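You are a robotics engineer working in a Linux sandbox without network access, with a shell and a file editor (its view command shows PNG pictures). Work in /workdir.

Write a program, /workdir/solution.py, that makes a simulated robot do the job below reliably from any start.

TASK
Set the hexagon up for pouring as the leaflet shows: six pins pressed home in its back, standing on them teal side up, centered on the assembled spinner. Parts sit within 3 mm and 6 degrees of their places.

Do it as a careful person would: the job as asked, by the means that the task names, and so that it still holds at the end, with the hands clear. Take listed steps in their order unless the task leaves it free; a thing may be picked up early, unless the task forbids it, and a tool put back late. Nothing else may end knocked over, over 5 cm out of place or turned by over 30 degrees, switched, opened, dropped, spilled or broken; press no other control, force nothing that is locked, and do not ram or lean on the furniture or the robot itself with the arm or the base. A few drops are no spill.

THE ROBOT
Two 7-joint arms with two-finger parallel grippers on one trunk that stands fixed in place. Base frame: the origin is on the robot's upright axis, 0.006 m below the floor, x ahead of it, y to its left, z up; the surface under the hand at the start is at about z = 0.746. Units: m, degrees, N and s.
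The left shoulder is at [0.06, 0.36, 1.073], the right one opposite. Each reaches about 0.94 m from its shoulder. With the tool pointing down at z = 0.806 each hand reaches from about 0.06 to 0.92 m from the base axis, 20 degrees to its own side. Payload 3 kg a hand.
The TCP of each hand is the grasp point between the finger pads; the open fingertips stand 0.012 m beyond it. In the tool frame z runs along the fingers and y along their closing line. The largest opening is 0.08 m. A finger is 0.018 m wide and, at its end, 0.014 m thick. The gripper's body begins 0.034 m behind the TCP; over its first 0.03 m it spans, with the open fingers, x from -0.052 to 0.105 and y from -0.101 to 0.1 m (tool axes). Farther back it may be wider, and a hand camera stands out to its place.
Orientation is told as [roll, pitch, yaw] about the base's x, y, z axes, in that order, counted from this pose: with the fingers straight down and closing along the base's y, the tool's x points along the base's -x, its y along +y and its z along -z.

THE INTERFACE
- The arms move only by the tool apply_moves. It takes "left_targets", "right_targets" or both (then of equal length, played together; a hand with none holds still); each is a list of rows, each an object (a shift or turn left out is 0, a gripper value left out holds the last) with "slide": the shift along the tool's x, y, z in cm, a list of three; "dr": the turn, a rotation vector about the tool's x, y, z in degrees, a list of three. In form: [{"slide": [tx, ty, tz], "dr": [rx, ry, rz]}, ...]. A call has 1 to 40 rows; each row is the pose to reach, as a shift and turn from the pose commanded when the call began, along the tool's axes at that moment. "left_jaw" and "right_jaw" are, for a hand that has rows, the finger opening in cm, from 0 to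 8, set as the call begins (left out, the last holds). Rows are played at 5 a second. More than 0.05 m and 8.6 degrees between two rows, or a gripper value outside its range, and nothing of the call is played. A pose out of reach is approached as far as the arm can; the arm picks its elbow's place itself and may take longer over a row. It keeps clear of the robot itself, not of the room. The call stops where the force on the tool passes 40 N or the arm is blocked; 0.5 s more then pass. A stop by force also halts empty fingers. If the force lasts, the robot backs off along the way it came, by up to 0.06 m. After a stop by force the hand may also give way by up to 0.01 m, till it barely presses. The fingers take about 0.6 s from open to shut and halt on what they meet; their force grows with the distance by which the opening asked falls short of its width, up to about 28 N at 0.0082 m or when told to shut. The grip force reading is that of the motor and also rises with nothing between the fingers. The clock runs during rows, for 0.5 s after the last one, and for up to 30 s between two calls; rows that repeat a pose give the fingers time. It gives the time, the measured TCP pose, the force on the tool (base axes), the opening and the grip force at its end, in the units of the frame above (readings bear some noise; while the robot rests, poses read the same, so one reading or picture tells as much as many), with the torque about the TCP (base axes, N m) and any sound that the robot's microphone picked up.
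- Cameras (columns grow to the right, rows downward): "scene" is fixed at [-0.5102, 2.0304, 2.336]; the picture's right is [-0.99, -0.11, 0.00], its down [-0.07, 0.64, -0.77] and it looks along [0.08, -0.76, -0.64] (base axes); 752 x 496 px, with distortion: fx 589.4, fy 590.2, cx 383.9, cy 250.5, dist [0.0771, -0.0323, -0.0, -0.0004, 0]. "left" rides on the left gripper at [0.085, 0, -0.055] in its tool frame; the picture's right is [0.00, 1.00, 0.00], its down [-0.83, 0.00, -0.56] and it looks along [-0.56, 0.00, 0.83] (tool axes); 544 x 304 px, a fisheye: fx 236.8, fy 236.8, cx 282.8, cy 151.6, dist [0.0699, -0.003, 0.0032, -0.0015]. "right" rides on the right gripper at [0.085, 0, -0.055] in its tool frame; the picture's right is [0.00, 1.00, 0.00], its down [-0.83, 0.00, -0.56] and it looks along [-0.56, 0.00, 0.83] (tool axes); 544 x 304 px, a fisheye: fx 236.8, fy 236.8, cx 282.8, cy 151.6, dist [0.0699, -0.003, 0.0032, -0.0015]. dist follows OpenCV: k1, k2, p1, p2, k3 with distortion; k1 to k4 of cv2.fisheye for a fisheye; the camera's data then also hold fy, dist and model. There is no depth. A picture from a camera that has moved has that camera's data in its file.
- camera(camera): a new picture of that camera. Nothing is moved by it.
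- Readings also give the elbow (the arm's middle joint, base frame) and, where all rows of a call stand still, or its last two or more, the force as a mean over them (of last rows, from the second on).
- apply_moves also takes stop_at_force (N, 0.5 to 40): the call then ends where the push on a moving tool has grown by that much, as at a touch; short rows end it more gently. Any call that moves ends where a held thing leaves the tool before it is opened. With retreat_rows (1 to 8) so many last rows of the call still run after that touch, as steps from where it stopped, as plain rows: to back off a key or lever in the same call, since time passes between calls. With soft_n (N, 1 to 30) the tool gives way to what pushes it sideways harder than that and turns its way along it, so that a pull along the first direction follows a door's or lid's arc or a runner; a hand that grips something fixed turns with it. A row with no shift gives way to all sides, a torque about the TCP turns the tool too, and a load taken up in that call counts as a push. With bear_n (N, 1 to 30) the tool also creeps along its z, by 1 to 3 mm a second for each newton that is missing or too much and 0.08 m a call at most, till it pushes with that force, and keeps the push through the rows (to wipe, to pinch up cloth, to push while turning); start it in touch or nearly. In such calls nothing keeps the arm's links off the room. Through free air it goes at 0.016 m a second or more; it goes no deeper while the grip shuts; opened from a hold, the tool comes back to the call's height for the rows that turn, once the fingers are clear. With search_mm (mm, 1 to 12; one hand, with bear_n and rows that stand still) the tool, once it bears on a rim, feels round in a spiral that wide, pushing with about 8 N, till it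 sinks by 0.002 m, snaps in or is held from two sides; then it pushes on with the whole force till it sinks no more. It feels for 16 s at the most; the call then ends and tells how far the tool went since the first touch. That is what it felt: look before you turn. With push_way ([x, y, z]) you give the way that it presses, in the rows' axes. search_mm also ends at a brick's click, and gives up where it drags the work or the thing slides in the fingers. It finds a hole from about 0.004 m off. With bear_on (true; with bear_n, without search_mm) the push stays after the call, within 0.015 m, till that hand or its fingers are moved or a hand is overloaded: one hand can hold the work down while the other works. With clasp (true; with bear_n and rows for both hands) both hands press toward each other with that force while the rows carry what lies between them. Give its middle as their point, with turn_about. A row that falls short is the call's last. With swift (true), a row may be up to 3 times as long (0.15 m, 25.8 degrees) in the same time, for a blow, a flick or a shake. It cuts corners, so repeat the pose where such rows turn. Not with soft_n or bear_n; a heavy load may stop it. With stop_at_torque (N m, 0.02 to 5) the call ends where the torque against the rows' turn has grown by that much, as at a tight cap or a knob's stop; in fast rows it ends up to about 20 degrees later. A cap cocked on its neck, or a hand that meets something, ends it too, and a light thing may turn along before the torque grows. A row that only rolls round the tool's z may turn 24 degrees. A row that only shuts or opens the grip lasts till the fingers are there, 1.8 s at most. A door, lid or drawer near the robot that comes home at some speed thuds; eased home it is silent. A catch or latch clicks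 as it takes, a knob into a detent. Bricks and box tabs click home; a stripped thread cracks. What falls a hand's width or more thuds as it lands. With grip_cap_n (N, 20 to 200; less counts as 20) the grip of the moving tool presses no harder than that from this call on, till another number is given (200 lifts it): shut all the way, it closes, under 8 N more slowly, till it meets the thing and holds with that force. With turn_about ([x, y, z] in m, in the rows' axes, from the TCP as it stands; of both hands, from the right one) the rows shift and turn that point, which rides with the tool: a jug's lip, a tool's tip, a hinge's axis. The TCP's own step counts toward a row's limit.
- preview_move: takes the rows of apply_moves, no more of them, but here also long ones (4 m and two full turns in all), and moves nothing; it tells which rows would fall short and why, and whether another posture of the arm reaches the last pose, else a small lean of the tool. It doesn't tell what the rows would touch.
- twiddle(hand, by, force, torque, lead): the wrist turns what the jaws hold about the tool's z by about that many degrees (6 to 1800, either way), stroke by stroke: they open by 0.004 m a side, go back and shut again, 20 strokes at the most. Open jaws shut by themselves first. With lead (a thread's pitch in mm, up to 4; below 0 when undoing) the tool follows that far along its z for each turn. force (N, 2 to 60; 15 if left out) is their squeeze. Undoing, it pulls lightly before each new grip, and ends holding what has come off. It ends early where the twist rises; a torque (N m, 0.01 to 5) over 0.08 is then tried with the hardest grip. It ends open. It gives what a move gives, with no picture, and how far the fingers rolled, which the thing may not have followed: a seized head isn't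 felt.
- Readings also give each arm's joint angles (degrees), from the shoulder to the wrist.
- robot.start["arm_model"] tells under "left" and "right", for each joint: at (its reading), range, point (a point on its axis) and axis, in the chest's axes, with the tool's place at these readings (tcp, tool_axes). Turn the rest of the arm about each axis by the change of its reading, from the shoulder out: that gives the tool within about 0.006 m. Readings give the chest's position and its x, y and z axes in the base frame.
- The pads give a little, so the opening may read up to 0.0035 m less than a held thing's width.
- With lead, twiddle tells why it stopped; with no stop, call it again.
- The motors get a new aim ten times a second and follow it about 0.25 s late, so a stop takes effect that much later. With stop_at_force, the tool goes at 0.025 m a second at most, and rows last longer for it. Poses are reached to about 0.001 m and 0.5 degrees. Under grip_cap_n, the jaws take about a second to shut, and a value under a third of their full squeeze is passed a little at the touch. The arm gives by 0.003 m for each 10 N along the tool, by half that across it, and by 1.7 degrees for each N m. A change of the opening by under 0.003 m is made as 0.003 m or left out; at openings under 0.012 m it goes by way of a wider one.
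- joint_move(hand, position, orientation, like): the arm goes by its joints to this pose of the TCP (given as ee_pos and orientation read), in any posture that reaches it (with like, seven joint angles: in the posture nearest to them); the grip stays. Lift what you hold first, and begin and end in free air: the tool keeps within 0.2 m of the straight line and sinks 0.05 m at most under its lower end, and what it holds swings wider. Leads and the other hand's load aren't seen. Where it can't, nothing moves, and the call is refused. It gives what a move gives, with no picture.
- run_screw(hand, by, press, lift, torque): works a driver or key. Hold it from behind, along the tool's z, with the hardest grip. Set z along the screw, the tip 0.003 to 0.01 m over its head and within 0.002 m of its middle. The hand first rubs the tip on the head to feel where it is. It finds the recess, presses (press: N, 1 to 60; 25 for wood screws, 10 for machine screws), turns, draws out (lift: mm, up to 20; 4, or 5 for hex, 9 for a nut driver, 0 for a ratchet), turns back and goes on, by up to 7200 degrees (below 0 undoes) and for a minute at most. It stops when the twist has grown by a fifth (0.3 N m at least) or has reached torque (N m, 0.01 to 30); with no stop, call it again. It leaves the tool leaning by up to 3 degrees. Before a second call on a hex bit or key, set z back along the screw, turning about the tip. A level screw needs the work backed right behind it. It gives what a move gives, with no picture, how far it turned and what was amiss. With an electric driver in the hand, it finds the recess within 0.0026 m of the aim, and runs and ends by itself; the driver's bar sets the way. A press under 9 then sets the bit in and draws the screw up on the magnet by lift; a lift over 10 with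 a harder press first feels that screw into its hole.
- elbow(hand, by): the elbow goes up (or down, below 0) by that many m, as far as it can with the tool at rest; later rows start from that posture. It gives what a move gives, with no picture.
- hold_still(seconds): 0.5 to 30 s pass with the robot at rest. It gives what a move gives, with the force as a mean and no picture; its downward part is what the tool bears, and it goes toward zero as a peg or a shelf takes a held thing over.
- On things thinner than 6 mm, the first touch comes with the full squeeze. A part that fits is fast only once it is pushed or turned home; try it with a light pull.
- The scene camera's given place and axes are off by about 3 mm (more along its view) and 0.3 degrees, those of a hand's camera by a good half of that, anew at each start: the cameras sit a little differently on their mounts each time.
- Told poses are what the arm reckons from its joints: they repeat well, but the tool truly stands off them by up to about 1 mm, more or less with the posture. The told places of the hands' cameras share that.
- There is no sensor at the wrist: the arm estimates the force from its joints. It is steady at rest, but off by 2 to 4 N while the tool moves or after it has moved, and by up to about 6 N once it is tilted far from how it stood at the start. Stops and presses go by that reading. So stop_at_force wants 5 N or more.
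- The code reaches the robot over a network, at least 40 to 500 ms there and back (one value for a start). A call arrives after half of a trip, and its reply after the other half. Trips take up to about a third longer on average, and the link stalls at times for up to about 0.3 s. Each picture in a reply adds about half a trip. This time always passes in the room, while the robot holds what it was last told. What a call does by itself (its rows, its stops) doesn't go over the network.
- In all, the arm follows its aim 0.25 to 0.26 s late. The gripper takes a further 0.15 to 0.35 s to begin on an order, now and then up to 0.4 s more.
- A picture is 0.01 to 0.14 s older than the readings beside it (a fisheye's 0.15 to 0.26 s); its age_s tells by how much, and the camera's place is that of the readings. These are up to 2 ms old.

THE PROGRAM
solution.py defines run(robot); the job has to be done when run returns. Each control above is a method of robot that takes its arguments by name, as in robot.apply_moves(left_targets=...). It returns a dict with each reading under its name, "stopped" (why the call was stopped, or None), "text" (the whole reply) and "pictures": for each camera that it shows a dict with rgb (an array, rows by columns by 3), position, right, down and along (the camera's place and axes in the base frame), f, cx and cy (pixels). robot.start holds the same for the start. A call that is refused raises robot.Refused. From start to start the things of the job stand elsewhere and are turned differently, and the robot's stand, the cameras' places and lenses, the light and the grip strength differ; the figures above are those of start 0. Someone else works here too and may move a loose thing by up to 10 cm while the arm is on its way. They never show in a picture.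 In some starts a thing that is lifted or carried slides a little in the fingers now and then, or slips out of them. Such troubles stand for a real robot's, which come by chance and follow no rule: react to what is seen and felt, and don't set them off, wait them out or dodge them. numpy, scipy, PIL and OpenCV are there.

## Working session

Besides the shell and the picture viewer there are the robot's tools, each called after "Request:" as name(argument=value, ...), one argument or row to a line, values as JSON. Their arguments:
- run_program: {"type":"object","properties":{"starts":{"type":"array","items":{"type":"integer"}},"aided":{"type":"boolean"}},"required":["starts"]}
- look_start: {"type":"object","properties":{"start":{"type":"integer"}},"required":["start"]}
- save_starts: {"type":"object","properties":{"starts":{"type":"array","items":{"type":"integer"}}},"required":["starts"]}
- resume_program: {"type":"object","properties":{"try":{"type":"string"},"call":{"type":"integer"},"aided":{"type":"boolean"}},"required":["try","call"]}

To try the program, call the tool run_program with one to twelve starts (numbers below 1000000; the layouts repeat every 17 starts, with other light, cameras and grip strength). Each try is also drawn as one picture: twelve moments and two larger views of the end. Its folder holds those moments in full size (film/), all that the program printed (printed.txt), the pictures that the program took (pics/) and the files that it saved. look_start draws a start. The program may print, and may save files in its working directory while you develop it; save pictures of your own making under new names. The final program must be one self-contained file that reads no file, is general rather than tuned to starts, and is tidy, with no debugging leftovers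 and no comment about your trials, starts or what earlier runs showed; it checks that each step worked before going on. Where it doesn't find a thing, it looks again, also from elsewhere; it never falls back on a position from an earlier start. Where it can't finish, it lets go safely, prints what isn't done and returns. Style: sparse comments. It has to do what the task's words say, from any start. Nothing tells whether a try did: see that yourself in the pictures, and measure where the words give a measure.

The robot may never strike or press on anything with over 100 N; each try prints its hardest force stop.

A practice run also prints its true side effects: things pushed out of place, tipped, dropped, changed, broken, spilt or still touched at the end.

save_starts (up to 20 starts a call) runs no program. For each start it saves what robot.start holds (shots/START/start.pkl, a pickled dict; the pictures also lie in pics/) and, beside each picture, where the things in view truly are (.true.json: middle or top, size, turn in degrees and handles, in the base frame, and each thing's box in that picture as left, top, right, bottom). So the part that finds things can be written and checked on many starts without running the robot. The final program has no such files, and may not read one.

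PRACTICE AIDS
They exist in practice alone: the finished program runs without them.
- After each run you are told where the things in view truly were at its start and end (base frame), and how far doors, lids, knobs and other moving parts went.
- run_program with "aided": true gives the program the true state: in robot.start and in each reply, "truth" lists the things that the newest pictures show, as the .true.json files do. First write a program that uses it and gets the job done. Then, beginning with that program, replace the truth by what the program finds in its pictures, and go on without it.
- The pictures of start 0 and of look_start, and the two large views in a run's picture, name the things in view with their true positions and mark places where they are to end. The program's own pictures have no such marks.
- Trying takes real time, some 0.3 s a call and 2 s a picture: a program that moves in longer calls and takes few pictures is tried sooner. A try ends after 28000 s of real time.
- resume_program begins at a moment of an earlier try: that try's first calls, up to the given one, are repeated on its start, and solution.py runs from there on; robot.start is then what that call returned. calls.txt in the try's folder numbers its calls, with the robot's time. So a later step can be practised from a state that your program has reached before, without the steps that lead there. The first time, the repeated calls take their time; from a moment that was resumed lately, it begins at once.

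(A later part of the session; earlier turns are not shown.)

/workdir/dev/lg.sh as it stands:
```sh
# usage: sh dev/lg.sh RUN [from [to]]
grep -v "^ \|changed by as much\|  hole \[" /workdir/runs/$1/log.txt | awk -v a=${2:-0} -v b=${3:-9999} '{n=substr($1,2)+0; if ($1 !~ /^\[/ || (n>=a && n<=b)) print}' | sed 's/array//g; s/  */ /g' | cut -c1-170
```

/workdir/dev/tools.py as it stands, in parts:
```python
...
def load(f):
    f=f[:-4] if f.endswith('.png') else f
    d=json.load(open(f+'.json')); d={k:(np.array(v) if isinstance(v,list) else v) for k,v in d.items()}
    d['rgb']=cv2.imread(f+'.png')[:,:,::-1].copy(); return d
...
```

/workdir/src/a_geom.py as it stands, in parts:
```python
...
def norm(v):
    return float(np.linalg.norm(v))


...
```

Request:
run_program(
  starts=[408,411,412,413,414,415,416,417,418,419,420,421],
  aided=true,
)

```text
start 408: the program ran to its end; ended at 1196 s after 519 calls; force stops 0; side effects: none; picture: runs/049_start408/film.png
truly, at the start (base frame, m): spinner foot middle [0.563, 0.016, 0.774], turned -97.0 degrees; small turntable disc middle [0.417, 0.054, 0.775], turned 82.0 degrees; round drip platter middle [0.599, 0.313, 0.775], turned -97.0 degrees; small hexagon panel middle [0.549, -0.219, 0.762], turned -150.0 degrees; jumbo pin middle [0.337, -0.095, 0.753], turned 180.0 degrees; jumbo pin middle [0.328, -0.141, 0.753], turned -95.0 degrees; jumbo pin middle [0.376, -0.2, 0.769], turned 83.0 degrees; jumbo pin middle [0.341, -0.234, 0.761], turned 128.0 degrees; jumbo pin middle [0.383, -0.323, 0.761], turned -145.0 degrees; jumbo pin middle [0.414, -0.373, 0.761], turned -145.0 degrees; spinner kit board middle [0.524, 0.021, 0.761], turned -97.0 degrees
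truly, at the end (base frame, m): spinner foot middle [0.563, 0.016, 0.774], turned -97.0 degrees; round drip platter middle [0.564, 0.016, 0.808], turned -98.0 degrees; small hexagon panel middle [0.564, 0.016, 0.831], turned -114.0 degrees; jumbo pin middle [0.613, -0.051, 0.819], turned 3.0 degrees; jumbo pin middle [0.516, 0.084, 0.819], turned 125.0 degrees; jumbo pin middle [0.531, -0.059, 0.818], turned 26.0 degrees; jumbo pin middle [0.598, 0.092, 0.818], turned 34.0 degrees; jumbo pin middle [0.647, 0.025, 0.819], turned 10.0 degrees; jumbo pin middle [0.482, 0.008, 0.819], turned 67.0 degrees
While setting the disc on the foot: the left hand was stopped: stopped in row 7 (left hand): the held thing left the tool; the commanded pose is now the measured one
While setting the disc on the foot: the left hand was stopped: stopped in row 5 (left hand): the held thing left the tool; the commanded pose is now the measured one

start 411: the program ran to its end; ended at 964 s after 451 calls; force stops 1, the hardest at 40 N; side effects: none; picture: runs/049_start411/film.png
truly, at the start (base frame, m): spinner foot middle [0.544, 0.206, 0.77], turned -99.0 degrees; small turntable disc middle [0.336, 0.246, 0.77], turned -170.0 degrees; round drip platter middle [0.452, 0.485, 0.771], turned -76.0 degrees; small hexagon panel middle [0.628, -0.011, 0.758], turned -44.0 degrees; jumbo pin middle [0.435, 0.129, 0.756], turned -124.0 degrees; jumbo pin middle [0.463, -0.026, 0.756], turned -44.0 degrees; jumbo pin middle [0.403, -0.076, 0.756], turned -157.0 degrees; jumbo pin middle [0.436, -0.103, 0.764], turned 104.0 degrees; jumbo pin middle [0.405, -0.129, 0.756], turned 97.0 degrees; jumbo pin middle [0.403, -0.231, 0.748], turned -166.0 degrees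; spinner kit board middle [0.486, 0.189, 0.756], turned -76.0 degrees; spinner leaflet middle [0.858, 0.2, 0.875], turned -78.0 degrees
truly, at the end (base frame, m): spinner foot middle [0.544, 0.206, 0.77], turned -99.0 degrees; round drip platter middle [0.545, 0.206, 0.803], turned -137.0 degrees; small hexagon panel middle [0.545, 0.206, 0.825], turned -158.0 degrees; jumbo pin middle [0.61, 0.156, 0.813], turned 23.0 degrees; jumbo pin middle [0.469, 0.176, 0.813], turned 35.0 degrees; jumbo pin middle [0.534, 0.125, 0.813], turned 28.0 degrees; rumpled yellow t-shirt middle [0.528, 0.752, 0.778], its own corners (two of the hem, then the upper outer ends) [[0.511, 0.829, 0.744], [0.538, 0.762, 0.744], [0.45, 0.684, 0.743], [0.597, 0.825, 0.743]], the middle of its top edge [0.535, 0.669, 0.747], 19% lying open

start 412: the program ran to its end; ended at 1199 s after 558 calls; force stops 0; side effects: none; picture: runs/049_start412/film.png
truly, at the start (base frame, m): spinner foot middle [0.649, 0.105, 0.759], turned 49.0 degrees; small turntable disc middle [0.507, 0.264, 0.76], turned -79.0 degrees; round drip platter middle [0.614, 0.436, 0.76], turned -79.0 degrees; small hexagon panel middle [0.765, -0.15, 0.747], turned -54.0 degrees; jumbo pin middle [0.505, -0.019, 0.746], turned -176.0 degrees; jumbo pin middle [0.595, -0.054, 0.746], turned 130.0 degrees; jumbo pin middle [0.529, -0.119, 0.746], turned -155.0 degrees; jumbo pin middle [0.595, -0.138, 0.746], turned 166.0 degrees; jumbo pin middle [0.555, -0.175, 0.746], turned -29.0 degrees; jumbo pin middle [0.632, -0.227, 0.746], turned -93.0 degrees; spinner kit board middle [0.634, 0.138, 0.746], turned -79.0 degrees
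truly, at the end (base frame, m): spinner foot middle [0.65, 0.106, 0.759], turned 50.0 degrees; round drip platter middle [0.649, 0.106, 0.793], turned -82.0 degrees; small hexagon panel middle [0.649, 0.106, 0.815], turned -44.0 degrees; jumbo pin middle [0.629, 0.026, 0.803], turned 59.0 degrees; jumbo pin middle [0.57, 0.083, 0.803], turned 113.0 degrees; jumbo pin middle [0.708, 0.049, 0.803], turned 77.0 degrees; rumpled yellow t-shirt middle [0.709, 0.692, 0.768], its own corners (two of the hem, then the upper outer ends) [[0.697, 0.771, 0.733], [0.719, 0.701, 0.733], [0.626, 0.631, 0.733], [0.782, 0.76, 0.733]], the middle of its top edge [0.71, 0.609, 0.736], 19% lying open
While pressing the six pins home: the hexagon has moved

start 413: the program ran to its end; ended at 1178 s after 520 calls; force stops 0; side effects: none; picture: runs/049_start413/film.png
truly, at the start (base frame, m): spinner foot middle [0.582, 0.101, 0.763], turned 99.0 degrees; small turntable disc middle [0.378, 0.204, 0.764], turned 114.0 degrees; round drip platter middle [0.511, 0.439, 0.764], turned -79.0 degrees; small hexagon panel middle [0.623, -0.153, 0.751], turned -78.0 degrees; jumbo pin middle [0.49, -0.036, 0.749], turned -77.0 degrees; jumbo pin middle [0.45, -0.083, 0.758], turned 101.0 degrees; jumbo pin middle [0.458, -0.121, 0.758], turned 101.0 degrees; jumbo pin middle [0.496, -0.129, 0.749], turned 159.0 degrees; jumbo pin middle [0.502, -0.245, 0.749], turned -14.0 degrees; jumbo pin middle [0.451, -0.285, 0.749], turned 131.0 degrees; spinner kit board middle [0.531, 0.136, 0.749], turned -79.0 degrees; spinner leaflet middle [0.892, 0.246, 0.868], turned -63.0 degrees
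truly, at the end (base frame, m): spinner foot middle [0.582, 0.101, 0.763], turned 99.0 degrees; round drip platter middle [0.581, 0.101, 0.797], turned -112.0 degrees; small hexagon panel middle [0.581, 0.102, 0.82], turned -166.0 degrees; jumbo pin middle [0.5, 0.082, 0.808], turned 37.0 degrees; jumbo pin middle [0.639, 0.041, 0.807], turned -118.0 degrees; jumbo pin middle [0.558, 0.022, 0.808], turned 72.0 degrees; rumpled yellow t-shirt middle [0.594, 0.709, 0.771], its own corners (two of the hem, then the upper outer ends) [[0.579, 0.787, 0.736], [0.603, 0.718, 0.737], [0.513, 0.645, 0.736], [0.665, 0.779, 0.736]], the middle of its top edge [0.597, 0.626, 0.74], 19% lying open
While pressing the six pins home: the right hand was stopped: stopped in row 5 (right hand): the held thing left the tool; the commanded pose is now the measured one
While pressing the six pins home: the left hand was stopped: stopped in row 4 (left hand): the held thing left the tool; the commanded pose is now the measured one
While pressing the six pins home: the left hand was stopped: stopped in row 16 (left hand): the held thing left the tool; the commanded pose is now the measured one

start 414: the program ran to its end; ended at 874 s after 444 calls; force stops 0; side effects: none; picture: runs/049_start414/film.png
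truly, at the start (base frame, m): spinner foot middle [0.675, -0.02, 0.765], turned 105.0 degrees; small turntable disc middle [0.483, 0.092, 0.766], turned 152.0 degrees; round drip platter middle [0.593, 0.371, 0.766], turned -78.0 degrees; small hexagon panel middle [0.771, -0.225, 0.753], turned 39.0 degrees; jumbo pin middle [0.494, -0.035, 0.751], turned 73.0 degrees; jumbo pin middle [0.581, -0.123, 0.751], turned 65.0 degrees; jumbo pin middle [0.567, -0.171, 0.751], turned 84.0 degrees; jumbo pin middle [0.554, -0.234, 0.76], turned 102.0 degrees; jumbo pin middle [0.562, -0.273, 0.76], turned 102.0 degrees; jumbo pin middle [0.624, -0.298, 0.751], turned 146.0 degrees; spinner kit board middle [0.617, 0.065, 0.751], turned -78.0 degrees; spinner leaflet middle [0.941, 0.172, 0.869], turned -78.0 degrees
truly, at the end (base frame, m): spinner foot middle [0.675, -0.02, 0.765], turned 105.0 degrees; round drip platter middle [0.676, -0.02, 0.8], turned -81.0 degrees; small hexagon panel middle [0.676, -0.019, 0.823], turned 69.0 degrees; jumbo pin middle [0.646, -0.098, 0.81], turned 54.0 degrees; jumbo pin middle [0.593, -0.032, 0.811], turned 8.0 degrees; rumpled yellow t-shirt middle [0.683, 0.652, 0.773], its own corners (two of the hem, then the upper outer ends) [[0.669, 0.73, 0.738], [0.693, 0.662, 0.738], [0.602, 0.588, 0.738], [0.754, 0.722, 0.738]], the middle of its top edge [0.687, 0.569, 0.742], 19% lying open
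While pressing the six pins home: the hexagon has moved

start 415: the program ran to its end; ended at 1016 s after 495 calls; force stops 1, the hardest at 40 N; side effects: none; picture: runs/049_start415/film.png
truly, at the start (base frame, m): spinner foot middle [0.618, 0.035, 0.767], turned -85.0 degrees; small turntable disc middle [0.441, 0.067, 0.768], turned -74.0 degrees; round drip platter middle [0.593, 0.343, 0.768], turned -85.0 degrees; small hexagon panel middle [0.678, -0.236, 0.755], turned -90.0 degrees; jumbo pin middle [0.463, 0.197, 0.753], turned 64.0 degrees; jumbo pin middle [0.439, -0.178, 0.753], turned 57.0 degrees; jumbo pin middle [0.441, -0.224, 0.753], turned 167.0 degrees; jumbo pin middle [0.519, -0.245, 0.753], turned -77.0 degrees; jumbo pin middle [0.48, -0.3, 0.762], turned 95.0 degrees; jumbo pin middle [0.599, -0.371, 0.753], turned 128.0 degrees; spinner kit board middle [0.578, 0.032, 0.753], turned -85.0 degrees
truly, at the end (base frame, m): spinner foot middle [0.618, 0.035, 0.767], turned -85.0 degrees; round drip platter middle [0.619, 0.036, 0.802], turned -83.0 degrees; small hexagon panel middle [0.619, 0.035, 0.825], turned -111.0 degrees; jumbo pin middle [0.673, -0.031, 0.812], turned 128.0 degrees; jumbo pin middle [0.588, -0.045, 0.813], turned 135.0 degrees; jumbo pin middle [0.535, 0.022, 0.812], turned 43.0 degrees; rumpled yellow t-shirt middle [0.711, 0.595, 0.774], its own corners (two of the hem, then the upper outer ends) [[0.705, 0.674, 0.74], [0.721, 0.603, 0.74], [0.623, 0.54, 0.739], [0.79, 0.656, 0.739]], the middle of its top edge [0.705, 0.511, 0.743], 19% lying open

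start 416: the program ran to its end; ended at 1113 s after 539 calls; force stops 0; side effects: none; picture: runs/049_start416/film.png
truly, at the start (base frame, m): spinner foot middle [0.526, -0.118, 0.759], turned 129.0 degrees; small turntable disc middle [0.503, 0.055, 0.76], turned -100.0 degrees; round drip platter middle [0.668, 0.178, 0.76], turned -100.0 degrees; small hexagon panel middle [0.616, -0.409, 0.747], turned -157.0 degrees; jumbo pin middle [0.429, -0.019, 0.746], turned 167.0 degrees; jumbo pin middle [0.472, -0.29, 0.746], turned -60.0 degrees; jumbo pin middle [0.439, -0.328, 0.746], turned -160.0 degrees; jumbo pin middle [0.391, -0.351, 0.746], turned 158.0 degrees; jumbo pin middle [0.368, -0.406, 0.746], turned -54.0 degrees; jumbo pin middle [0.419, -0.484, 0.746], turned -109.0 degrees; spinner kit board middle [0.577, -0.111, 0.746], turned -100.0 degrees
truly, at the end (base frame, m): spinner foot middle [0.526, -0.118, 0.759], turned 129.0 degrees; small turntable disc middle [0.526, -0.118, 0.783], turned -101.0 degrees; round drip platter middle [0.526, -0.117, 0.793], turned -98.0 degrees; small hexagon panel middle [0.526, -0.118, 0.816], turned -126.0 degrees; jumbo pin middle [0.476, -0.185, 0.805], turned 19.0 degrees; jumbo pin middle [0.608, -0.127, 0.804], turned 7.0 degrees; jumbo pin middle [0.492, -0.042, 0.804], turned 38.0 degrees; jumbo pin middle [0.443, -0.109, 0.804], turned 65.0 degrees; jumbo pin middle [0.559, -0.194, 0.804], turned 8.0 degrees

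start 417: the program ran to its end; ended at 1251 s after 545 calls; force stops 0; side effects: none; picture: runs/049_start417/film.png
truly, at the start (base frame, m): spinner foot middle [0.734, 0.123, 0.773], turned 175.0 degrees; small turntable disc middle [0.558, 0.147, 0.774], turned -21.0 degrees; round drip platter middle [0.741, 0.32, 0.774], turned -96.0 degrees; small hexagon panel middle [0.717, -0.234, 0.762], turned 15.0 degrees; jumbo pin middle [0.568, 0.017, 0.76], turned -26.0 degrees; jumbo pin middle [0.69, -0.044, 0.76], turned -30.0 degrees; jumbo pin middle [0.482, -0.16, 0.758], turned -169.0 degrees; jumbo pin middle [0.553, -0.232, 0.76], turned -179.0 degrees; jumbo pin middle [0.496, -0.249, 0.76], turned -119.0 degrees; jumbo pin middle [0.562, -0.275, 0.76], turned -165.0 degrees; spinner kit board middle [0.674, 0.039, 0.76], turned -96.0 degrees
truly, at the end (base frame, m): spinner foot middle [0.734, 0.123, 0.773], turned 175.0 degrees; round drip platter middle [0.735, 0.123, 0.806], turned -97.0 degrees; small hexagon panel middle [0.736, 0.123, 0.828], turned 80.0 degrees; jumbo pin middle [0.661, 0.095, 0.815], turned -103.0 degrees
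While pressing the six pins home: the left hand was stopped: stopped in row 4 (left hand): the held thing left the tool; the commanded pose is now the measured one

start 418: the program ran to its end; ended at 923 s after 452 calls; force stops 0; side effects: none; picture: runs/049_start418/film.png
truly, at the start (base frame, m): spinner foot middle [0.687, 0.17, 0.776], turned -5.0 degrees; small turntable disc middle [0.503, 0.355, 0.776], turned -78.0 degrees; round drip platter middle [0.605, 0.522, 0.777], turned -78.0 degrees; small hexagon panel middle [0.759, -0.093, 0.764], turned -1.0 degrees; jumbo pin middle [0.553, 0.143, 0.763], turned -137.0 degrees; jumbo pin middle [0.616, 0.048, 0.763], turned 2.0 degrees; jumbo pin middle [0.507, -0.011, 0.756], turned 166.0 degrees; jumbo pin middle [0.599, -0.045, 0.763], turned -80.0 degrees; jumbo pin middle [0.606, -0.097, 0.763], turned -171.0 degrees; jumbo pin middle [0.563, -0.169, 0.763], turned -13.0 degrees; spinner kit board middle [0.628, 0.234, 0.763], turned -78.0 degrees
truly, at the end (base frame, m): spinner foot middle [0.688, 0.17, 0.776], turned -5.0 degrees; round drip platter middle [0.689, 0.171, 0.808], turned -80.0 degrees; small hexagon panel middle [0.689, 0.17, 0.83], turned -97.0 degrees; jumbo pin middle [0.616, 0.139, 0.818], turned 84.0 degrees; jumbo pin middle [0.68, 0.091, 0.819], turned 132.0 degrees

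start 419: the program ran to its end; ended at 1147 s after 533 calls; force stops 0; side effects: none; picture: runs/049_start419/film.png
truly, at the start (base frame, m): spinner foot middle [0.54, -0.068, 0.769], turned 79.0 degrees; small turntable disc middle [0.435, 0.127, 0.77], turned -84.0 degrees; round drip platter middle [0.56, 0.292, 0.77], turned -84.0 degrees; small hexagon panel middle [0.612, -0.271, 0.757], turned -84.0 degrees; jumbo pin middle [0.38, -0.136, 0.753], turned -178.0 degrees; jumbo pin middle [0.451, -0.223, 0.764], turned 96.0 degrees; jumbo pin middle [0.426, -0.242, 0.755], turned -90.0 degrees; jumbo pin middle [0.499, -0.262, 0.755], turned -101.0 degrees; jumbo pin middle [0.488, -0.34, 0.755], turned 76.0 degrees; jumbo pin middle [0.565, -0.391, 0.755], turned -86.0 degrees; spinner kit board middle [0.552, -0.012, 0.756], turned -84.0 degrees; spinner leaflet middle [0.876, -0.015, 0.874], turned -96.0 degrees
truly, at the end (base frame, m): spinner foot middle [0.54, -0.068, 0.769], turned 79.0 degrees; round drip platter middle [0.541, -0.068, 0.803], turned -82.0 degrees; small hexagon panel middle [0.54, -0.067, 0.826], turned 178.0 degrees; jumbo pin middle [0.496, -0.138, 0.814], turned -27.0 degrees; jumbo pin middle [0.579, -0.141, 0.814], turned 2.0 degrees; jumbo pin middle [0.457, -0.064, 0.814], turned 25.0 degrees; jumbo pin middle [0.501, 0.007, 0.814], turned -70.0 degrees; jumbo pin middle [0.585, 0.004, 0.814], turned 70.0 degrees; rumpled yellow t-shirt middle [0.674, 0.549, 0.777], its own corners (two of the hem, then the upper outer ends) [[0.669, 0.628, 0.743], [0.685, 0.557, 0.743], [0.586, 0.495, 0.742], [0.753, 0.61, 0.742]], the middle of its top edge [0.668, 0.466, 0.746], 19% lying open
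While pressing the six pins home: the pin is not in the left hand

start 420: the program ran to its end; ended at 947 s after 485 calls; force stops 0; side effects: none; picture: runs/049_start420/film.png
truly, at the start (base frame, m): spinner foot middle [0.672, -0.059, 0.775], turned -119.0 degrees; small turntable disc middle [0.511, 0.006, 0.776], turned 93.0 degrees; round drip platter middle [0.72, 0.276, 0.776], turned -98.0 degrees; small hexagon panel middle [0.648, -0.383, 0.763], turned 85.0 degrees; jumbo pin middle [0.479, 0.142, 0.759], turned 71.0 degrees; jumbo pin middle [0.658, -0.238, 0.761], turned 20.0 degrees; jumbo pin middle [0.514, -0.242, 0.761], turned 14.0 degrees; jumbo pin middle [0.524, -0.273, 0.761], turned 81.0 degrees; jumbo pin middle [0.474, -0.33, 0.77], turned 82.0 degrees; jumbo pin middle [0.449, -0.322, 0.761], turned -152.0 degrees; spinner kit board middle [0.64, -0.025, 0.761], turned -98.0 degrees
truly, at the end (base frame, m): spinner foot middle [0.672, -0.059, 0.775], turned -119.0 degrees; round drip platter middle [0.673, -0.058, 0.81], turned -98.0 degrees; small hexagon panel middle [0.673, -0.058, 0.834], turned 5.0 degrees; jumbo pin middle [0.637, -0.136, 0.821], turned -151.0 degrees; jumbo pin middle [0.588, -0.066, 0.821], turned 76.0 degrees

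start 421: the program ran to its end; ended at 1028 s after 519 calls; force stops 0; side effects: none; picture: runs/049_start421/film.png
truly, at the start (base frame, m): spinner foot middle [0.632, 0.137, 0.77], turned -84.0 degrees; small turntable disc middle [0.506, 0.333, 0.771], turned -84.0 degrees; round drip platter middle [0.633, 0.502, 0.771], turned -84.0 degrees; small hexagon panel middle [0.732, -0.05, 0.758], turned -1.0 degrees; jumbo pin middle [0.447, 0.085, 0.748], turned -156.0 degrees; jumbo pin middle [0.519, 0.052, 0.756], turned -7.0 degrees; jumbo pin middle [0.485, -0.061, 0.756], turned -15.0 degrees; jumbo pin middle [0.502, -0.106, 0.756], turned -33.0 degrees; jumbo pin middle [0.537, -0.144, 0.765], turned 96.0 degrees; jumbo pin middle [0.571, -0.164, 0.756], turned -60.0 degrees; spinner kit board middle [0.626, 0.191, 0.756], turned -84.0 degrees
truly, at the end (base frame, m): spinner foot middle [0.632, 0.137, 0.77], turned -84.0 degrees; round drip platter middle [0.633, 0.138, 0.805], turned -83.0 degrees; small hexagon panel middle [0.632, 0.138, 0.828], turned 120.0 degrees; jumbo pin middle [0.675, 0.064, 0.816], turned -113.0 degrees; jumbo pin middle [0.547, 0.138, 0.816], turned 39.0 degrees; jumbo pin middle [0.59, 0.064, 0.816], turned 28.0 degrees
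While setting the disc on the foot: the left hand was stopped: stopped in row 18 (left hand): the held thing left the tool; the commanded pose is now the measured one
While standing the hexagon on the platter's middle: the left hand was stopped: stopped in row 12 (left hand): the held thing left the tool; the commanded pose is now the measured one
```

```bash
cd /workdir && cat > dev/audit.py <<'E'
import sys,glob,pickle,numpy as np
def records(d):
    f=open(d+'/rec.pkl','rb'); out=[]
    while True:
        try: out.append(pickle.load(f))
        except (EOFError,pickle.UnpicklingError): return out
for d in sorted(sum((glob.glob(g) for g in sys.argv[1:]),[])):
    R=records(d); H={}; six=None; end=None; stray=0
    for n,(name,kw,r) in enumerate(R):
        if not isinstance(r,dict): continue
        if name!='camera':
            for l in r.get('text','').splitlines():
                if l.startswith('heard'):
                    for w in l[6:].replace(',',' ').split(): H[w]=H.get(w,0)+1
        T=r.get('truth') or []
        P=[t for t in T if t['name'].endswith('panel')]; Q=[t for t in T if t['name'].endswith('platter')]
        if P and name=='camera':
            D=[np.linalg.norm(np.array(t['centre'])-P[0]['centre'])/P[0]['size'][0]*196 for t in T if t['name'].endswith(' pin') and abs(t['tilt']-P[0]['tilt'])<6]
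            if sum(abs(x-84.3)<1.8 for x in D)==6: six=n
            stray=sum(t['name'].endswith(' pin') for t in T)-sum(abs(x-84.3)<1.8 for x in D)
            if Q: end=(np.round(1000*(np.array(P[0]['centre'])-Q[0]['centre'])).tolist(),P[0]['tilt'],Q[0]['tilt'])
    print(d[5:],len(R),H,'six@',six,'stray',stray,end)
E
python3 dev/audit.py 'runs/047_*' 'runs/049_*'; head -c 1500 runs/049_start421/calls.txt; ls runs/049_start421 runs/049_start421/pics | head -40
```

```text
047_start400 506 {'snap': 6} six@ 475 stray 0 ([0.0, 1.0, 21.0], 180, 0)
047_start401 511 {'snap': 6} six@ 506 stray 0 ([1.0, 0.0, 22.0], 180, 0)
047_start402 446 {'snap': 6} six@ 441 stray 0 ([1.0, 0.0, 23.0], 180, 0)
047_start403 490 {'snap': 6} six@ 456 stray 0 ([0.0, 0.0, 24.0], 180, 0)
047_start404 536 {'snap': 6, 'thud': 1} six@ 532 stray 0 ([-1.0, 1.0, 23.0], 180, 0)
047_start405 483 {'snap': 6} six@ 479 stray 0 ([1.0, -1.0, 22.0], 180, 0)
047_start406 480 {'snap': 6} six@ 476 stray 0 ([0.0, 0.0, 22.0], 180, 0)
047_start407 446 {'snap': 6} six@ 442 stray 0 ([0.0, 1.0, 23.0], 180, 0)
047_start408 574 {'snap': 5, 'thud': 1} six@ None stray 1 ([0.0, 0.0, 23.0], 179, 0)
047_start409 547 {'snap': 6} six@ 527 stray 0 ([0.0, -1.0, 22.0], 180, 0)
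047_start410 449 {'snap': 6} six@ 393 stray 0 ([-1.0, 0.0, 23.0], 180, 0)
047_start66 521 {'snap': 6} six@ 517 stray 0 ([0.0, 0.0, 22.0], 180, 0)
049_start408 520 {'snap': 6} six@ 515 stray 0 ([0.0, 0.0, 23.0], 180, 0)
049_start411 452 {'snap': 6} six@ 423 stray 0 ([0.0, 0.0, 22.0], 180, 0)
049_start412 559 {'snap': 6} six@ 554 stray 0 ([0.0, 0.0, 22.0], 180, 0)
049_start413 521 {'snap': 6} six@ 517 stray 0 ([0.0, 1.0, 23.0], 180, 0)
049_start414 445 {'snap': 6} six@ 441 stray 0 ([0.0, 1.0, 23.0], 180, 0)
049_start415 496 {'snap': 6} six@ 492 stray 0 ([0.0, -1.0, 23.0], 180, 0)
049_start416 540 {'snap': 6} six@ 494 stray 0 ([0.0, -1.0, 23.0], 180, 0)
049_start417 546 {'snap': 6} six@ 541 stray 0 ([1.0, 0.0, 22.0], 180, 0)
049_start418 453 {'snap': 6} six@ 448 stray 0 ([0.0, -1.0, 22.0], 180, 0)
049_start419 534 {'snap': 6} six@ 477 stray 0 ([-1.0, 1.0, 23.0], 180, 0)
049_start420 486 {'snap': 6} six@ 482 stray 0 ([0.0, 0.0, 24.0], 180, 0)
049_start421 520 {'snap': 6, 'thud': 2} six@ 463 stray 0 ([-1.0, 0.0, 23.0], 180, 0)
1 1.4 s apply_moves
2 2.2 s apply_moves
3 4.7 s apply_moves
4 4.9 s camera
5 5.2 s camera
6 7.6 s apply_moves
7 7.8 s camera
8 8.1 s camera
9 14.9 s apply_moves
10 19.4 s apply_moves
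11 19.6 s camera
12 23.4 s apply_moves
13 23.6 s camera
14 27.4 s apply_moves
15 27.6 s camera
16 31.4 s apply_moves
17 31.5 s camera
18 38.0 s apply_moves
19 39.6 s joint_move
20 44.1 s apply_moves
21 44.2 s camera
22 48.0 s apply_moves
23 48.2 s camera
24 52.0 s apply_moves
25 52.2 s camera
26 56.0 s apply_moves
27 56.2 s camera
28 66.7 s apply_moves
29 68.6 s joint_move
30 73.5 s apply_moves
31 73.7 s camera
32 75.7 s apply_moves
33 75.8 s camera
34 79.1 s apply_moves
35 80.6 s apply_moves
36 81.7 s apply_moves
37 83.6 s apply_moves
38 85.5 s apply_moves
39 87.0 s apply_moves
40 89.2 s apply_moves
41 91.2 s apply_moves
42 92.3 s apply_moves
43 94.2 s apply_moves
44 95.7 s apply_moves
45 100.6 s apply_moves
46 105.1 s apply_moves
47 105.2 s camera
48 110.7 s apply_moves
49 110.8 s camera
50 117.0 s apply_moves
51 117.1 s camera
52 120.9 s apply_moves
53 121.1 s camera
54 125.5 s apply_moves
55 130.0 s apply_moves
56 130.2 s camera
57 132.2 s apply_moves
58 132.4 s camera
59 134.4 s apply_moves
60 135.9 s apply_moves
61 137.0 s apply_moves
62 138.9 s apply_moves
63 140.9 s apply_moves
64 142.4 s apply_moves
65 145.5 s apply_moves
66 148.2 s apply_moves
67 153.1 s apply_moves
68 155.0 s apply_moves
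69 155.2 s camera
70 157.0 s apply_moves
71 157.1 s camera
72 158.6 s apply_moves
73 159.9 s apply_runs/049_start421:
calls.txt
film
film.png
log.txt
pics
printed.txt
rec.pkl
solution.py
state_mount_disc.pkl
state_mount_platter.pkl
state_set_pins.pkl
state_stand_hexagon.pkl
state_survey.pkl
state_trouble352.pkl
state_trouble461.pkl

runs/049_start421/pics:
000_left.json
000_left.png
000_right.json
000_right.png
000_scene.json
000_scene.png
004_left.json
004_left.png
005_right.json
005_right.png
008_left.json
008_left.png
009_right.json
009_right.png
013_left.json
013_left.png
016_left.json
016_left.png
018_left.json
018_left.png
021_left.json
021_left.png
```

```bash
cd /workdir && for s in 408 411 412 414 415 419 421; do echo == $s; sh dev/lg.sh 049_start$s | grep -B1 "TROUBLE\|40 N" | grep -v "held thing"; done | cut -c1-130; sh dev/lg.sh 049_start421 440 | grep -v TRUTH
```

```text
== 408
--
== 411
[340 725s] last look disc [-0.3 -0.2 0.3] 0.93
[342 729s] stopped: stopped in row 6 (left hand): the force on the tool passed its limit at 40 N (the readings are from after the 
== 412
[111 249s] last look hexagon [ 2.3 1. -0.1] 0.99
[111 249s] TROUBLE the hexagon has moved
== 414
[33 70s] last look hexagon [-1.1 0.4 0.5] 0.24
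[33 70s] TROUBLE the hexagon has moved
== 415
[322 651s] push 9.0 -2.1 [-3.5 1.9 16.7] 1
[323 652s] stopped: stopped in row 2 (right hand): the force on the tool passed its limit at 40 N (the readings are from after the
== 419
[240 499s] gripped left 0.0
[248 514s] TROUBLE the pin is not in the left hand
== 421
--
[458 894s] text: heard: thud, thud
[442 852s] gripped right 0.0123
[448 870s] in hand [-0.4 -0.4 -1.1] 54.7 0.89 0.0123
[448 870s] hanging [-0.5 -0.2 -0.9] [ 0.006 -1. -0.002] [ 0.005 -0.001 1. ]
[448 870s] [ 0.6593 -0.131 0.9379]
[452 878s] gripped left 0.0118
[458 894s] stopped: stopped in row 12 (left hand): the held thing left the tool; the commanded pose is now the measured one
[458 894s] text: heard: thud, thud
[458 894s] TROUBLE the left hand was stopped: stopped in row 12 (left hand): the held thing left the tool; the commanded pose is now the measured one
[461 902s] CHECKPOINT trouble461
[467 908s] teal [119, 22, 179, 191]
[467 908s] fallen face [ 0.6057 -0.1152 0.8001]
[472 918s] refind face [-6.4 1.3 -0.7] 8.7 0.32
[472 918s] teal [193, 194]
[472 918s] hunt face 0.0 1.0 [ 0.6107 -0.1028 0.7865] 3.7
[476 927s] refind face [-0.1 0.3 0.3] 3.9 0.98
[476 927s] centred? [ -22. -241.7 0. ] -48.1 3.9 0.98 rim 0.99 [0.6326 0.1392 0.8019]
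[476 927s] scoop right [-0.2504 0.565 -0.7862] [-0.9438 -0.3236 0.068 ] 2.9 18
[484 947s] gripped right 0.0108
[491 966s] face in hand [ 4.4 4.7 -2.6] [ 0.01 -0.025 1. ] -1.1 0.96
[491 966s] [0.6116 0.395 0.9261]
[507 1003s] refind face [-0.7 1.7 -0.4] 0.6 0.95
[507 1003s] centred? [-0.9 2.6 0. ] -0.4 0.6 0.95 rim 0.99 [0.6328 0.1383 0.8019]
[516 1022s] refind face [-0. -0.1 -0.1] 0.4 0.94
[516 1022s] centred? [-0.9 -0.1 0. ] -0.5 0.4 0.94 rim 1.0 [0.6328 0.1383 0.8019]
[516 1022s] CHECKPOINT stand_hexagon
[519 1028s] END
```

```bash
cd /workdir && ls && wc -l src/*.py && cat dev/build.sh && cat src/a_geom.py src/b_rig.py
```

```text
__pycache__
dev
m.png
m2.png
pics
runs
shots
solution.py
src
start0
truth.py
   224 src/a_geom.py
   188 src/b_rig.py
   192 src/c_kit.py
   175 src/d_pins.py
   379 src/e_bench.py
   497 src/f_pins.py
   151 src/g_spinner.py
   283 src/h_stand.py
    30 src/i_run.py
  2119 total
cd /workdir; cat src/*.py dev/rec.py dev/$1.py > solution.py; python3 -m pyflakes solution.py 2>/dev/null; python3 -m py_compile solution.py
"""Pins into the hexagon's back, spinner put together, hexagon turned over and centred on it."""
from contextlib import suppress
from itertools import product

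import cv2
import numpy as np
from scipy.optimize import least_squares
from scipy.spatial.transform import Rotation

MM = 0.001
ORIGIN, UP = np.zeros(3), np.array([0.0, 0.0, 1.0])
DOWNWARD = np.diag([-1.0, 1.0, -1.0])
HANDS = ("left", "right")


class Trouble(Exception):
    """A step did not work."""


# ---------------------------------------------------------------- geometry

def vec(*v):
    return np.array(v, float)


def norm(v):
    return float(np.linalg.norm(v))


def unit(v):
    v = np.asarray(v, float)
    return v / (np.linalg.norm(v, axis=-1, keepdims=True) + 1e-12)


def heading(deg):
    a = np.radians(deg)
    return np.stack([np.cos(a), np.sin(a), 0 * a], -1)


def bearing(v):
    return float(np.degrees(np.arctan2(v[1], v[0])))


def wrap(deg, period=360.0):
    return (deg + period / 2) % period - period / 2


def at_height(p, z):
    return vec(p[0], p[1], z)


def apart(p, q):
    return norm(np.asarray(p)[:2] - np.asarray(q)[:2])


def middle_of_most(points, width=0.2):
    near = np.linalg.norm(points[:, None] - points, axis=2) < width
    return points[near[near.sum(1).argmax()]].mean(0)


def turn(axis, deg):
    return Rotation.from_rotvec(unit(axis) * np.radians(deg)).as_matrix()


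def rpy(roll, pitch, yaw):
    return Rotation.from_euler("xyz", [roll, pitch, yaw], degrees=True).as_matrix() @ DOWNWARD


def down(yaw):
    return rpy(0, 0, yaw)


def axes(z, x):
    z = unit(z)
    x = unit(x - z * (z @ x))
    return np.column_stack([x, np.cross(z, x), z])


def angle_between(A, B):
    return float(np.degrees(Rotation.from_matrix(A.T @ B).magnitude()))


def levelling(n):
    """The smallest turn that stands n upright."""
    return turn(np.cross(n, UP), np.degrees(np.arccos(np.clip(n[2], -1, 1))))


def tilt_of(n):
    return float(np.degrees(np.arccos(np.clip(abs(unit(n)[2]), 0, 1))))


# ---------------------------------------------------------------- cameras

class View:
    """A fisheye picture with its place; the columns of R are right, down and along."""

    def __init__(self, picture, mount):
        self.rgb = picture["rgb"].astype(np.float32)
        self.grey = self.rgb.mean(2)
        soft = cv2.GaussianBlur(self.rgb, (0, 0), 0.6) + 6
        self.red = np.log(soft[..., 0] / soft[..., 1])
        self.rosy = cv2.erode(self.red - 0.6 * np.log(soft[..., 1] / soft[..., 2]), np.ones((3, 3), np.uint8))
        self.teal = soft[..., 0] < 0.6 * soft[..., 2]
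        self.f = vec(picture["f"], picture["fy"])
        self.c = vec(picture["cx"], picture["cy"])
        self.k = np.asarray(picture["dist"], float)
        told = np.column_stack([picture[k] for k in ("right", "down", "along")])
        self.told = vec(*picture["position"]), Rotation.from_matrix(told).as_matrix()
        self.blind = np.zeros(self.rgb.shape[:2], bool)
        self.remount(mount)

    def remount(self, mount):
        p, R = self.told
        self.p, self.R = p + R @ mount[:3], R @ Rotation.from_rotvec(mount[3:]).as_matrix()

    def _stretch(self, t):
        t2 = t * t
        return 1 + t2 * (self.k[0] + t2 * (self.k[1] + t2 * (self.k[2] + t2 * self.k[3])))

    def project(self, P):
        q = (np.asarray(P) - self.p) @ self.R
        r = np.hypot(q[..., 0], q[..., 1]) + 1e-12
        t = np.minimum(np.arctan2(r, q[..., 2]), 1.45)
        return self.c + self.f * q[..., :2] * (t * self._stretch(t) / r)[..., None]

    def rays(self, uv):
        q = (np.asarray(uv, float) - self.c) / self.f
        r = np.linalg.norm(q, axis=-1) + 1e-12
        t = r.copy()
        for _ in range(8):
            t = r / self._stretch(t)
        return np.concatenate([q * (np.sin(t) / r)[..., None], np.cos(t)[..., None]], -1) @ self.R.T

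    def on_plane(self, uv, z):
        d = self.rays(uv)
        return self.p + d * ((z - self.p[2]) / np.minimum(d[..., 2], -1e-3))[..., None]

    def sees(self, uv, margin=2):
        h, w = self.blind.shape
        u, v = uv[..., 0], uv[..., 1]
        inside = (u > margin) & (u < w - 1 - margin) & (v > margin) & (v < h - 1 - margin)
        inside &= np.linalg.norm((uv - self.c) / self.f, axis=-1) < 1.12
        return inside & ~self.blind[np.clip(v, 0, h - 1).astype(int), np.clip(u, 0, w - 1).astype(int)]


def sample(image, uv):
    uv = uv.astype(np.float32)
    return cv2.remap(image, uv[..., 0], uv[..., 1], cv2.INTER_LINEAR, borderMode=cv2.BORDER_REPLICATE)


def segment(a, b, n):
    """Points on an edge, and points a little farther along it."""
    a, b = np.asarray(a, float), np.asarray(b, float)
    P = a + np.outer((np.arange(n) + 0.5) / n, b - a)
    return P, P + (b - a) * 1e-3


def joined(parts):
    return np.concatenate([p for p, _ in parts]), np.concatenate([q for _, q in parts])


def any_edge(view, line):
    profile = sample(view.rgb, line)
    return np.linalg.norm(profile[:, 6:-2] + profile[:, 5:-3] - profile[:, 3:-5] - profile[:, 2:-6], axis=2)


def brighter_outside(view, line):
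    profile = sample(view.grey, line)
    return profile[:, 6:-2] + profile[:, 5:-3] - profile[:, 3:-5] - profile[:, 2:-6]


def dark_line(view, line):
    profile = cv2.blur(sample(view.grey, line), (3, 1))
    return 2 * (np.minimum(profile[:, 8:], profile[:, :-8]) - profile[:, 4:-4])


def find_edges(view, uv, ahead, reach, response):
    """The nearest strong edges across a drawn outline: their places, normals and strengths."""
    t = unit(ahead - uv)
    n = np.stack([t[:, 1], -t[:, 0]], 1)
    s = np.arange(-reach - 3, reach + 3.01, 0.5)
    line = uv[:, None] + s[None, :, None] * n[:, None]
    g = sum(response(view, line + k * t[:, None]) for k in (-1, 0, 1)) / 3
    s = s[4:-4]
    i = np.argmax((g * np.exp(-0.5 * (s / (1.2 * reach)) ** 2))[:, 2:-2], 1) + 2
    rows = np.arange(len(i))
    i = np.clip(i + (g[rows, i + 1] > g[rows, i]) - (g[rows, i - 1] > g[rows, i]), 1, len(s) - 2)
    a, b, c = g[rows, i - 1], g[rows, i], g[rows, i + 1]
    offset = s[i] + 0.5 * np.clip(0.5 * (a - c) / np.minimum(a - 2 * b + c, -1e-6), -1, 1)
    seen = view.sees(uv + reach * n) & view.sees(uv - reach * n)
    return uv + offset[:, None] * n, n, np.where(seen, b, np.nan)


def fit_edges(views, model, x0, sigma, reaches, response=any_edge):
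    """Fits model(x, view), edges in space, to the pictures; sigma is the doubt in x0.

    Returns x and the share of the visible edges that were met.
    """
    x0, sigma = np.asarray(x0, float), np.asarray(sigma, float)
    y = np.zeros(len(x0))
    share = 0.0
    for reach in reaches:
        found = [find_edges(v, *[v.project(P) for P in model(x0 + y * sigma, v)], reach, response) for v in views]
        strength = np.concatenate([s for _, _, s in found])
        good = np.nan_to_num(strength) > 6
        if good.sum() < 8:
            return x0, 0.0

        def misses(y):
            parts = []
            for v, (e, n, _) in zip(views, found):
                P = model(x0 + y * sigma, v)[0]
                parts.append(((v.project(P) - e) * n).sum(1))
            return np.concatenate(parts)[good]

        r = misses(y)
        J = np.column_stack([(misses(y + 1e-3 * d) - r) / 1e-3 for d in np.eye(len(y))])
        dy = np.zeros(len(y))
        for scale in (0.6, 0.4, 0.25, 0.15, 0.15):
            w = 1 / (1 + ((r + J @ dy) / max(scale * reach, 0.4)) ** 2)
            dy = -np.linalg.solve(J.T @ (J * w[:, None]) + np.eye(len(y)), J.T @ (w * r) + y)
        y = y + dy
        share = float((np.abs(misses(y)) < 0.9).sum() / max((~np.isnan(strength)).sum(), 0.15 * len(strength) / len(views)))
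    return x0 + y * sigma, share


# ---------------------------------------------------------------- the robot

SHOULDER = {"left": vec(0.06, 0.36, 1.073), "right": vec(0.06, -0.36, 1.073)}
SIDE = {"left": 1, "right": -1}
CAMERA_AT = vec(0.085, 0, -0.055)
CAMERA_PITCH = 34.25
EASY_POSTURE = [-20, -26, -9, 148, -5, 58, -27]


def other(hand):
    return HANDS[hand == "left"]


def nearer_hand(p):
    return HANDS[int(p[1] < -0.08)]


def swing_and_yaw(R):
    """Splits an orientation into a lean (a rotation vector) and a turn about the upright."""
    axis = np.cross(-UP, R[:, 2])
    swing = unit(axis) * np.arctan2(norm(axis), -R[2, 2])
    return swing, bearing(-(Rotation.from_rotvec(-swing).as_matrix() @ R)[:, 0])


def wrist_turn(hand, p, R):
    """How far the last joint is from the middle of its range."""
    wrist = p - 0.2 * R[:, 2]
    return wrap(swing_and_yaw(R)[1] - bearing(wrist - SHOULDER[hand]) + 45 * SIDE[hand])


def wrist_turns(hand, poses):
    return np.abs([wrist_turn(hand, *pose) for pose in poses])


def eye(target, distance, yaw, slant):
    """The hand's pose that shows target well clear of the fingers, seen slant degrees off the upright."""
    R = rpy(0, CAMERA_PITCH - 10 - slant, yaw)
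    sight = heading(yaw) * np.sin(np.radians(slant)) - UP * np.cos(np.radians(slant))
    return target - distance * sight - R @ CAMERA_AT, R


def span(hand, p, R):
    """From the shoulder to the wrist: the arm is folded at 0.21 m and stretched at 0.72 m."""
    d = p - 0.207 * R[:, 2] - SHOULDER[hand]
    return norm(d - 0.088 * unit(d - R[:, 2] * (d @ R[:, 2])))


def in_reach(hand, p, R):
    return 0.215 < span(hand, p, R) < 0.705 and abs(wrist_turn(hand, p, R)) < 155


def eased(hand, p, R, least=0.27, most=0.68):
    """The nearest place at that height where the arm is neither folded nor stretched."""
    s = span(hand, p, R)
    return p + (np.clip(s, least, most) - s) * unit(at_height(p - SHOULDER[hand], 0))


def hand_pieces(opening):
    """The fingers and the gripper's body as convex pieces, in the tool's frame."""
    def slab(z, x, y0, y1, side):
        return [(sx * x * MM, side * (opening / 2 + y * MM), z * MM) for sx in (-1, 1) for y in (y0, y1)]

    pieces = []
    for side in (-1, 1):
        pieces.append(slab(12, 9, 0, 12, side) + slab(-3, 9, 0, 15, side))
        pieces.append(slab(-3, 9.5, 2, 15, side) + slab(-34, 11, 9, 27, side))
    return [np.array(p) for p in pieces]


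def cover(view, pieces, pose, mask, margin=0):
    p, R = pose
    for piece in pieces:
        between = (piece[:, None] + piece[None]).reshape(-1, 3) / 2
        hull = cv2.convexHull(np.round(view.project(p + between @ R.T)).astype(np.int32))
        cv2.fillConvexPoly(mask, hull, 1)
        if margin:
            cv2.polylines(mask, [hull], True, 1, 2 * margin + 1)


def mask_fingers(view):
    mask = np.zeros(view.blind.shape, np.uint8)
    body = [np.array([(x, y + dy, z) for x in (-0.024, 0.024) for dy in (0, 0.02) for z in (-0.034, -0.045)])
            for y in np.arange(-0.1, 0.09, 0.02)]
    cover(view, hand_pieces(view.opening) + body, view.tool, mask, 2)
    view.blind = mask > 0


class Rig:
    """Moves the arms to poses in the base frame and takes pictures."""

    def __init__(self, robot):
        self.robot = robot
        self.reply = robot.start
        self.aim = {h: self.pose(h) for h in HANDS}
        self.mount = {h: np.zeros(6) for h in HANDS}
        self.snaps = 0

    def pose(self, hand):
        return vec(*self.reply[hand + "_ee_pos"]), rpy(*self.reply[hand + "_orientation"])

    def opening(self, hand):
        return float(self.reply[hand + "_opening"])

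    def squeeze(self, hand):
        return float(self.reply[hand + "_gripper_force"])

    def force(self, hand):
        return vec(*self.reply[hand + "_wrist_force"])

    def heard(self, sound):
        return sum(line.count(sound) for line in self.reply["text"].splitlines() if line.startswith("heard"))

    def rows(self, hand, poses):
        p0, R0 = self.aim[hand]
        rows, last = [], np.zeros(3)
        for p, R in poses:
            short = Rotation.from_matrix(R0.T @ R).as_rotvec(degrees=True)
            last = min((short, short - 360 * unit(short)), key=lambda dr: norm(dr - last))
            rows.append({"slide": (100 * (p - p0) @ R0).tolist(), "dr": last.tolist()})
        return rows

    def play(self, paths, jaws=None, **options):
        """Plays paths of poses; returns why it was stopped, or None."""
        count = max(len(path) for path in paths.values())
        paths = {h: path + path[-1:] * (count - len(path)) for h, path in paths.items()}
        for first in range(0, count, 40):
            part = {h: path[first:first + 40] for h, path in paths.items()}
            call = {h + "_targets": self.rows(h, path) for h, path in part.items()}
            call.update({h + "_jaw": 100 * float(j) for h, j in (jaws or {}).items() if j is not None})
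            self.reply = self.robot.apply_moves(**call, **options)
            self.snaps += self.heard("snap") - self.heard("pop")
            stopped = self.reply["stopped"] or ("out of reach" if "out of reach" in self.reply["text"] else None)
            self.aim.update({h: self.pose(h) if "bear_n" in options else path[-1] for h, path in part.items()})
            if stopped:
                self.aim = {h: self.pose(h) for h in HANDS}
                return stopped
        return None

    def line(self, hand, p=None, R=None, step=0.04, start=None, about=ORIGIN):
        """Poses that take the tool's point about along a straight line; the wrist turns the way that it can."""
        p0, R0 = start or self.aim[hand]
        p, R = p0 if p is None else np.asarray(p, float), R0 if R is None else R
        (s0, y0), (s1, y1) = swing_and_yaw(R0), swing_and_yaw(R)
        spin = wrap(y1 - y0)
        if abs(spin) > 20:
            spin += 360 * round((wrist_turn(hand, p, R) - wrist_turn(hand, p0, R0) - spin) / 360)
        a, b = p0 + R0 @ about, p + R @ about
        count = max(norm(b - a) / step, (abs(spin) + np.degrees(norm(s1 - s0))) / min(7, 300 * step))
        count = int(np.ceil(count + 1e-6))
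        weights = np.r_[0.4, np.ones(count - 1), 0.6] if count > 1 else np.ones(1)
        ts = np.cumsum(weights) / weights.sum()
        turns = [Rotation.from_rotvec(s0 + t * (s1 - s0)).as_matrix() @ down(y0 + t * spin) for t in ts]
        return [(eased(hand, a + t * (b - a) - Q @ about, Q, 0.215, np.inf), Q) for t, Q in zip(ts, turns)]

    def route(self, hand, poses, step=0.04, about=ORIGIN):
        path = [self.aim[hand]]
        for p, R in poses:
            path += self.line(hand, p, R, step, path[-1], about)
        return path[1:]

    def move(self, hand, p=None, R=None, step=0.04, jaw=None, rest=1, **options):
        path = self.line(hand, p, R, step)
        return self.play({hand: path + path[-1:] * rest}, {hand: jaw}, **options)

    def unwind(self, hand, p):
        """Takes an arm to p, pointing down, with its shoulder in the middle of its range."""
        try:
            self.reply = self.robot.joint_move(hand=hand, position=p.tolist(), orientation=[0, 0, 0], like=EASY_POSTURE)
        except self.robot.Refused:
            return
        self.aim[hand] = self.pose(hand)

    def wound_up(self, hand):
        return np.abs(vec(*self.reply[hand + "_joint angles"]) - EASY_POSTURE).max() > 15

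    def grip(self, hand, opening, rows=5):
        for _ in range(2):
            if not self.play({hand: [self.aim[hand]] * rows}, {hand: opening}):
                break
        return self.opening(hand)

    def look(self, hand):
        view = View(self.robot.camera(camera=hand)["pictures"][hand], self.mount[hand])
        view.hand, view.tool, view.opening = hand, self.pose(hand), self.opening(hand)
        mask_fingers(view)
        return view
```

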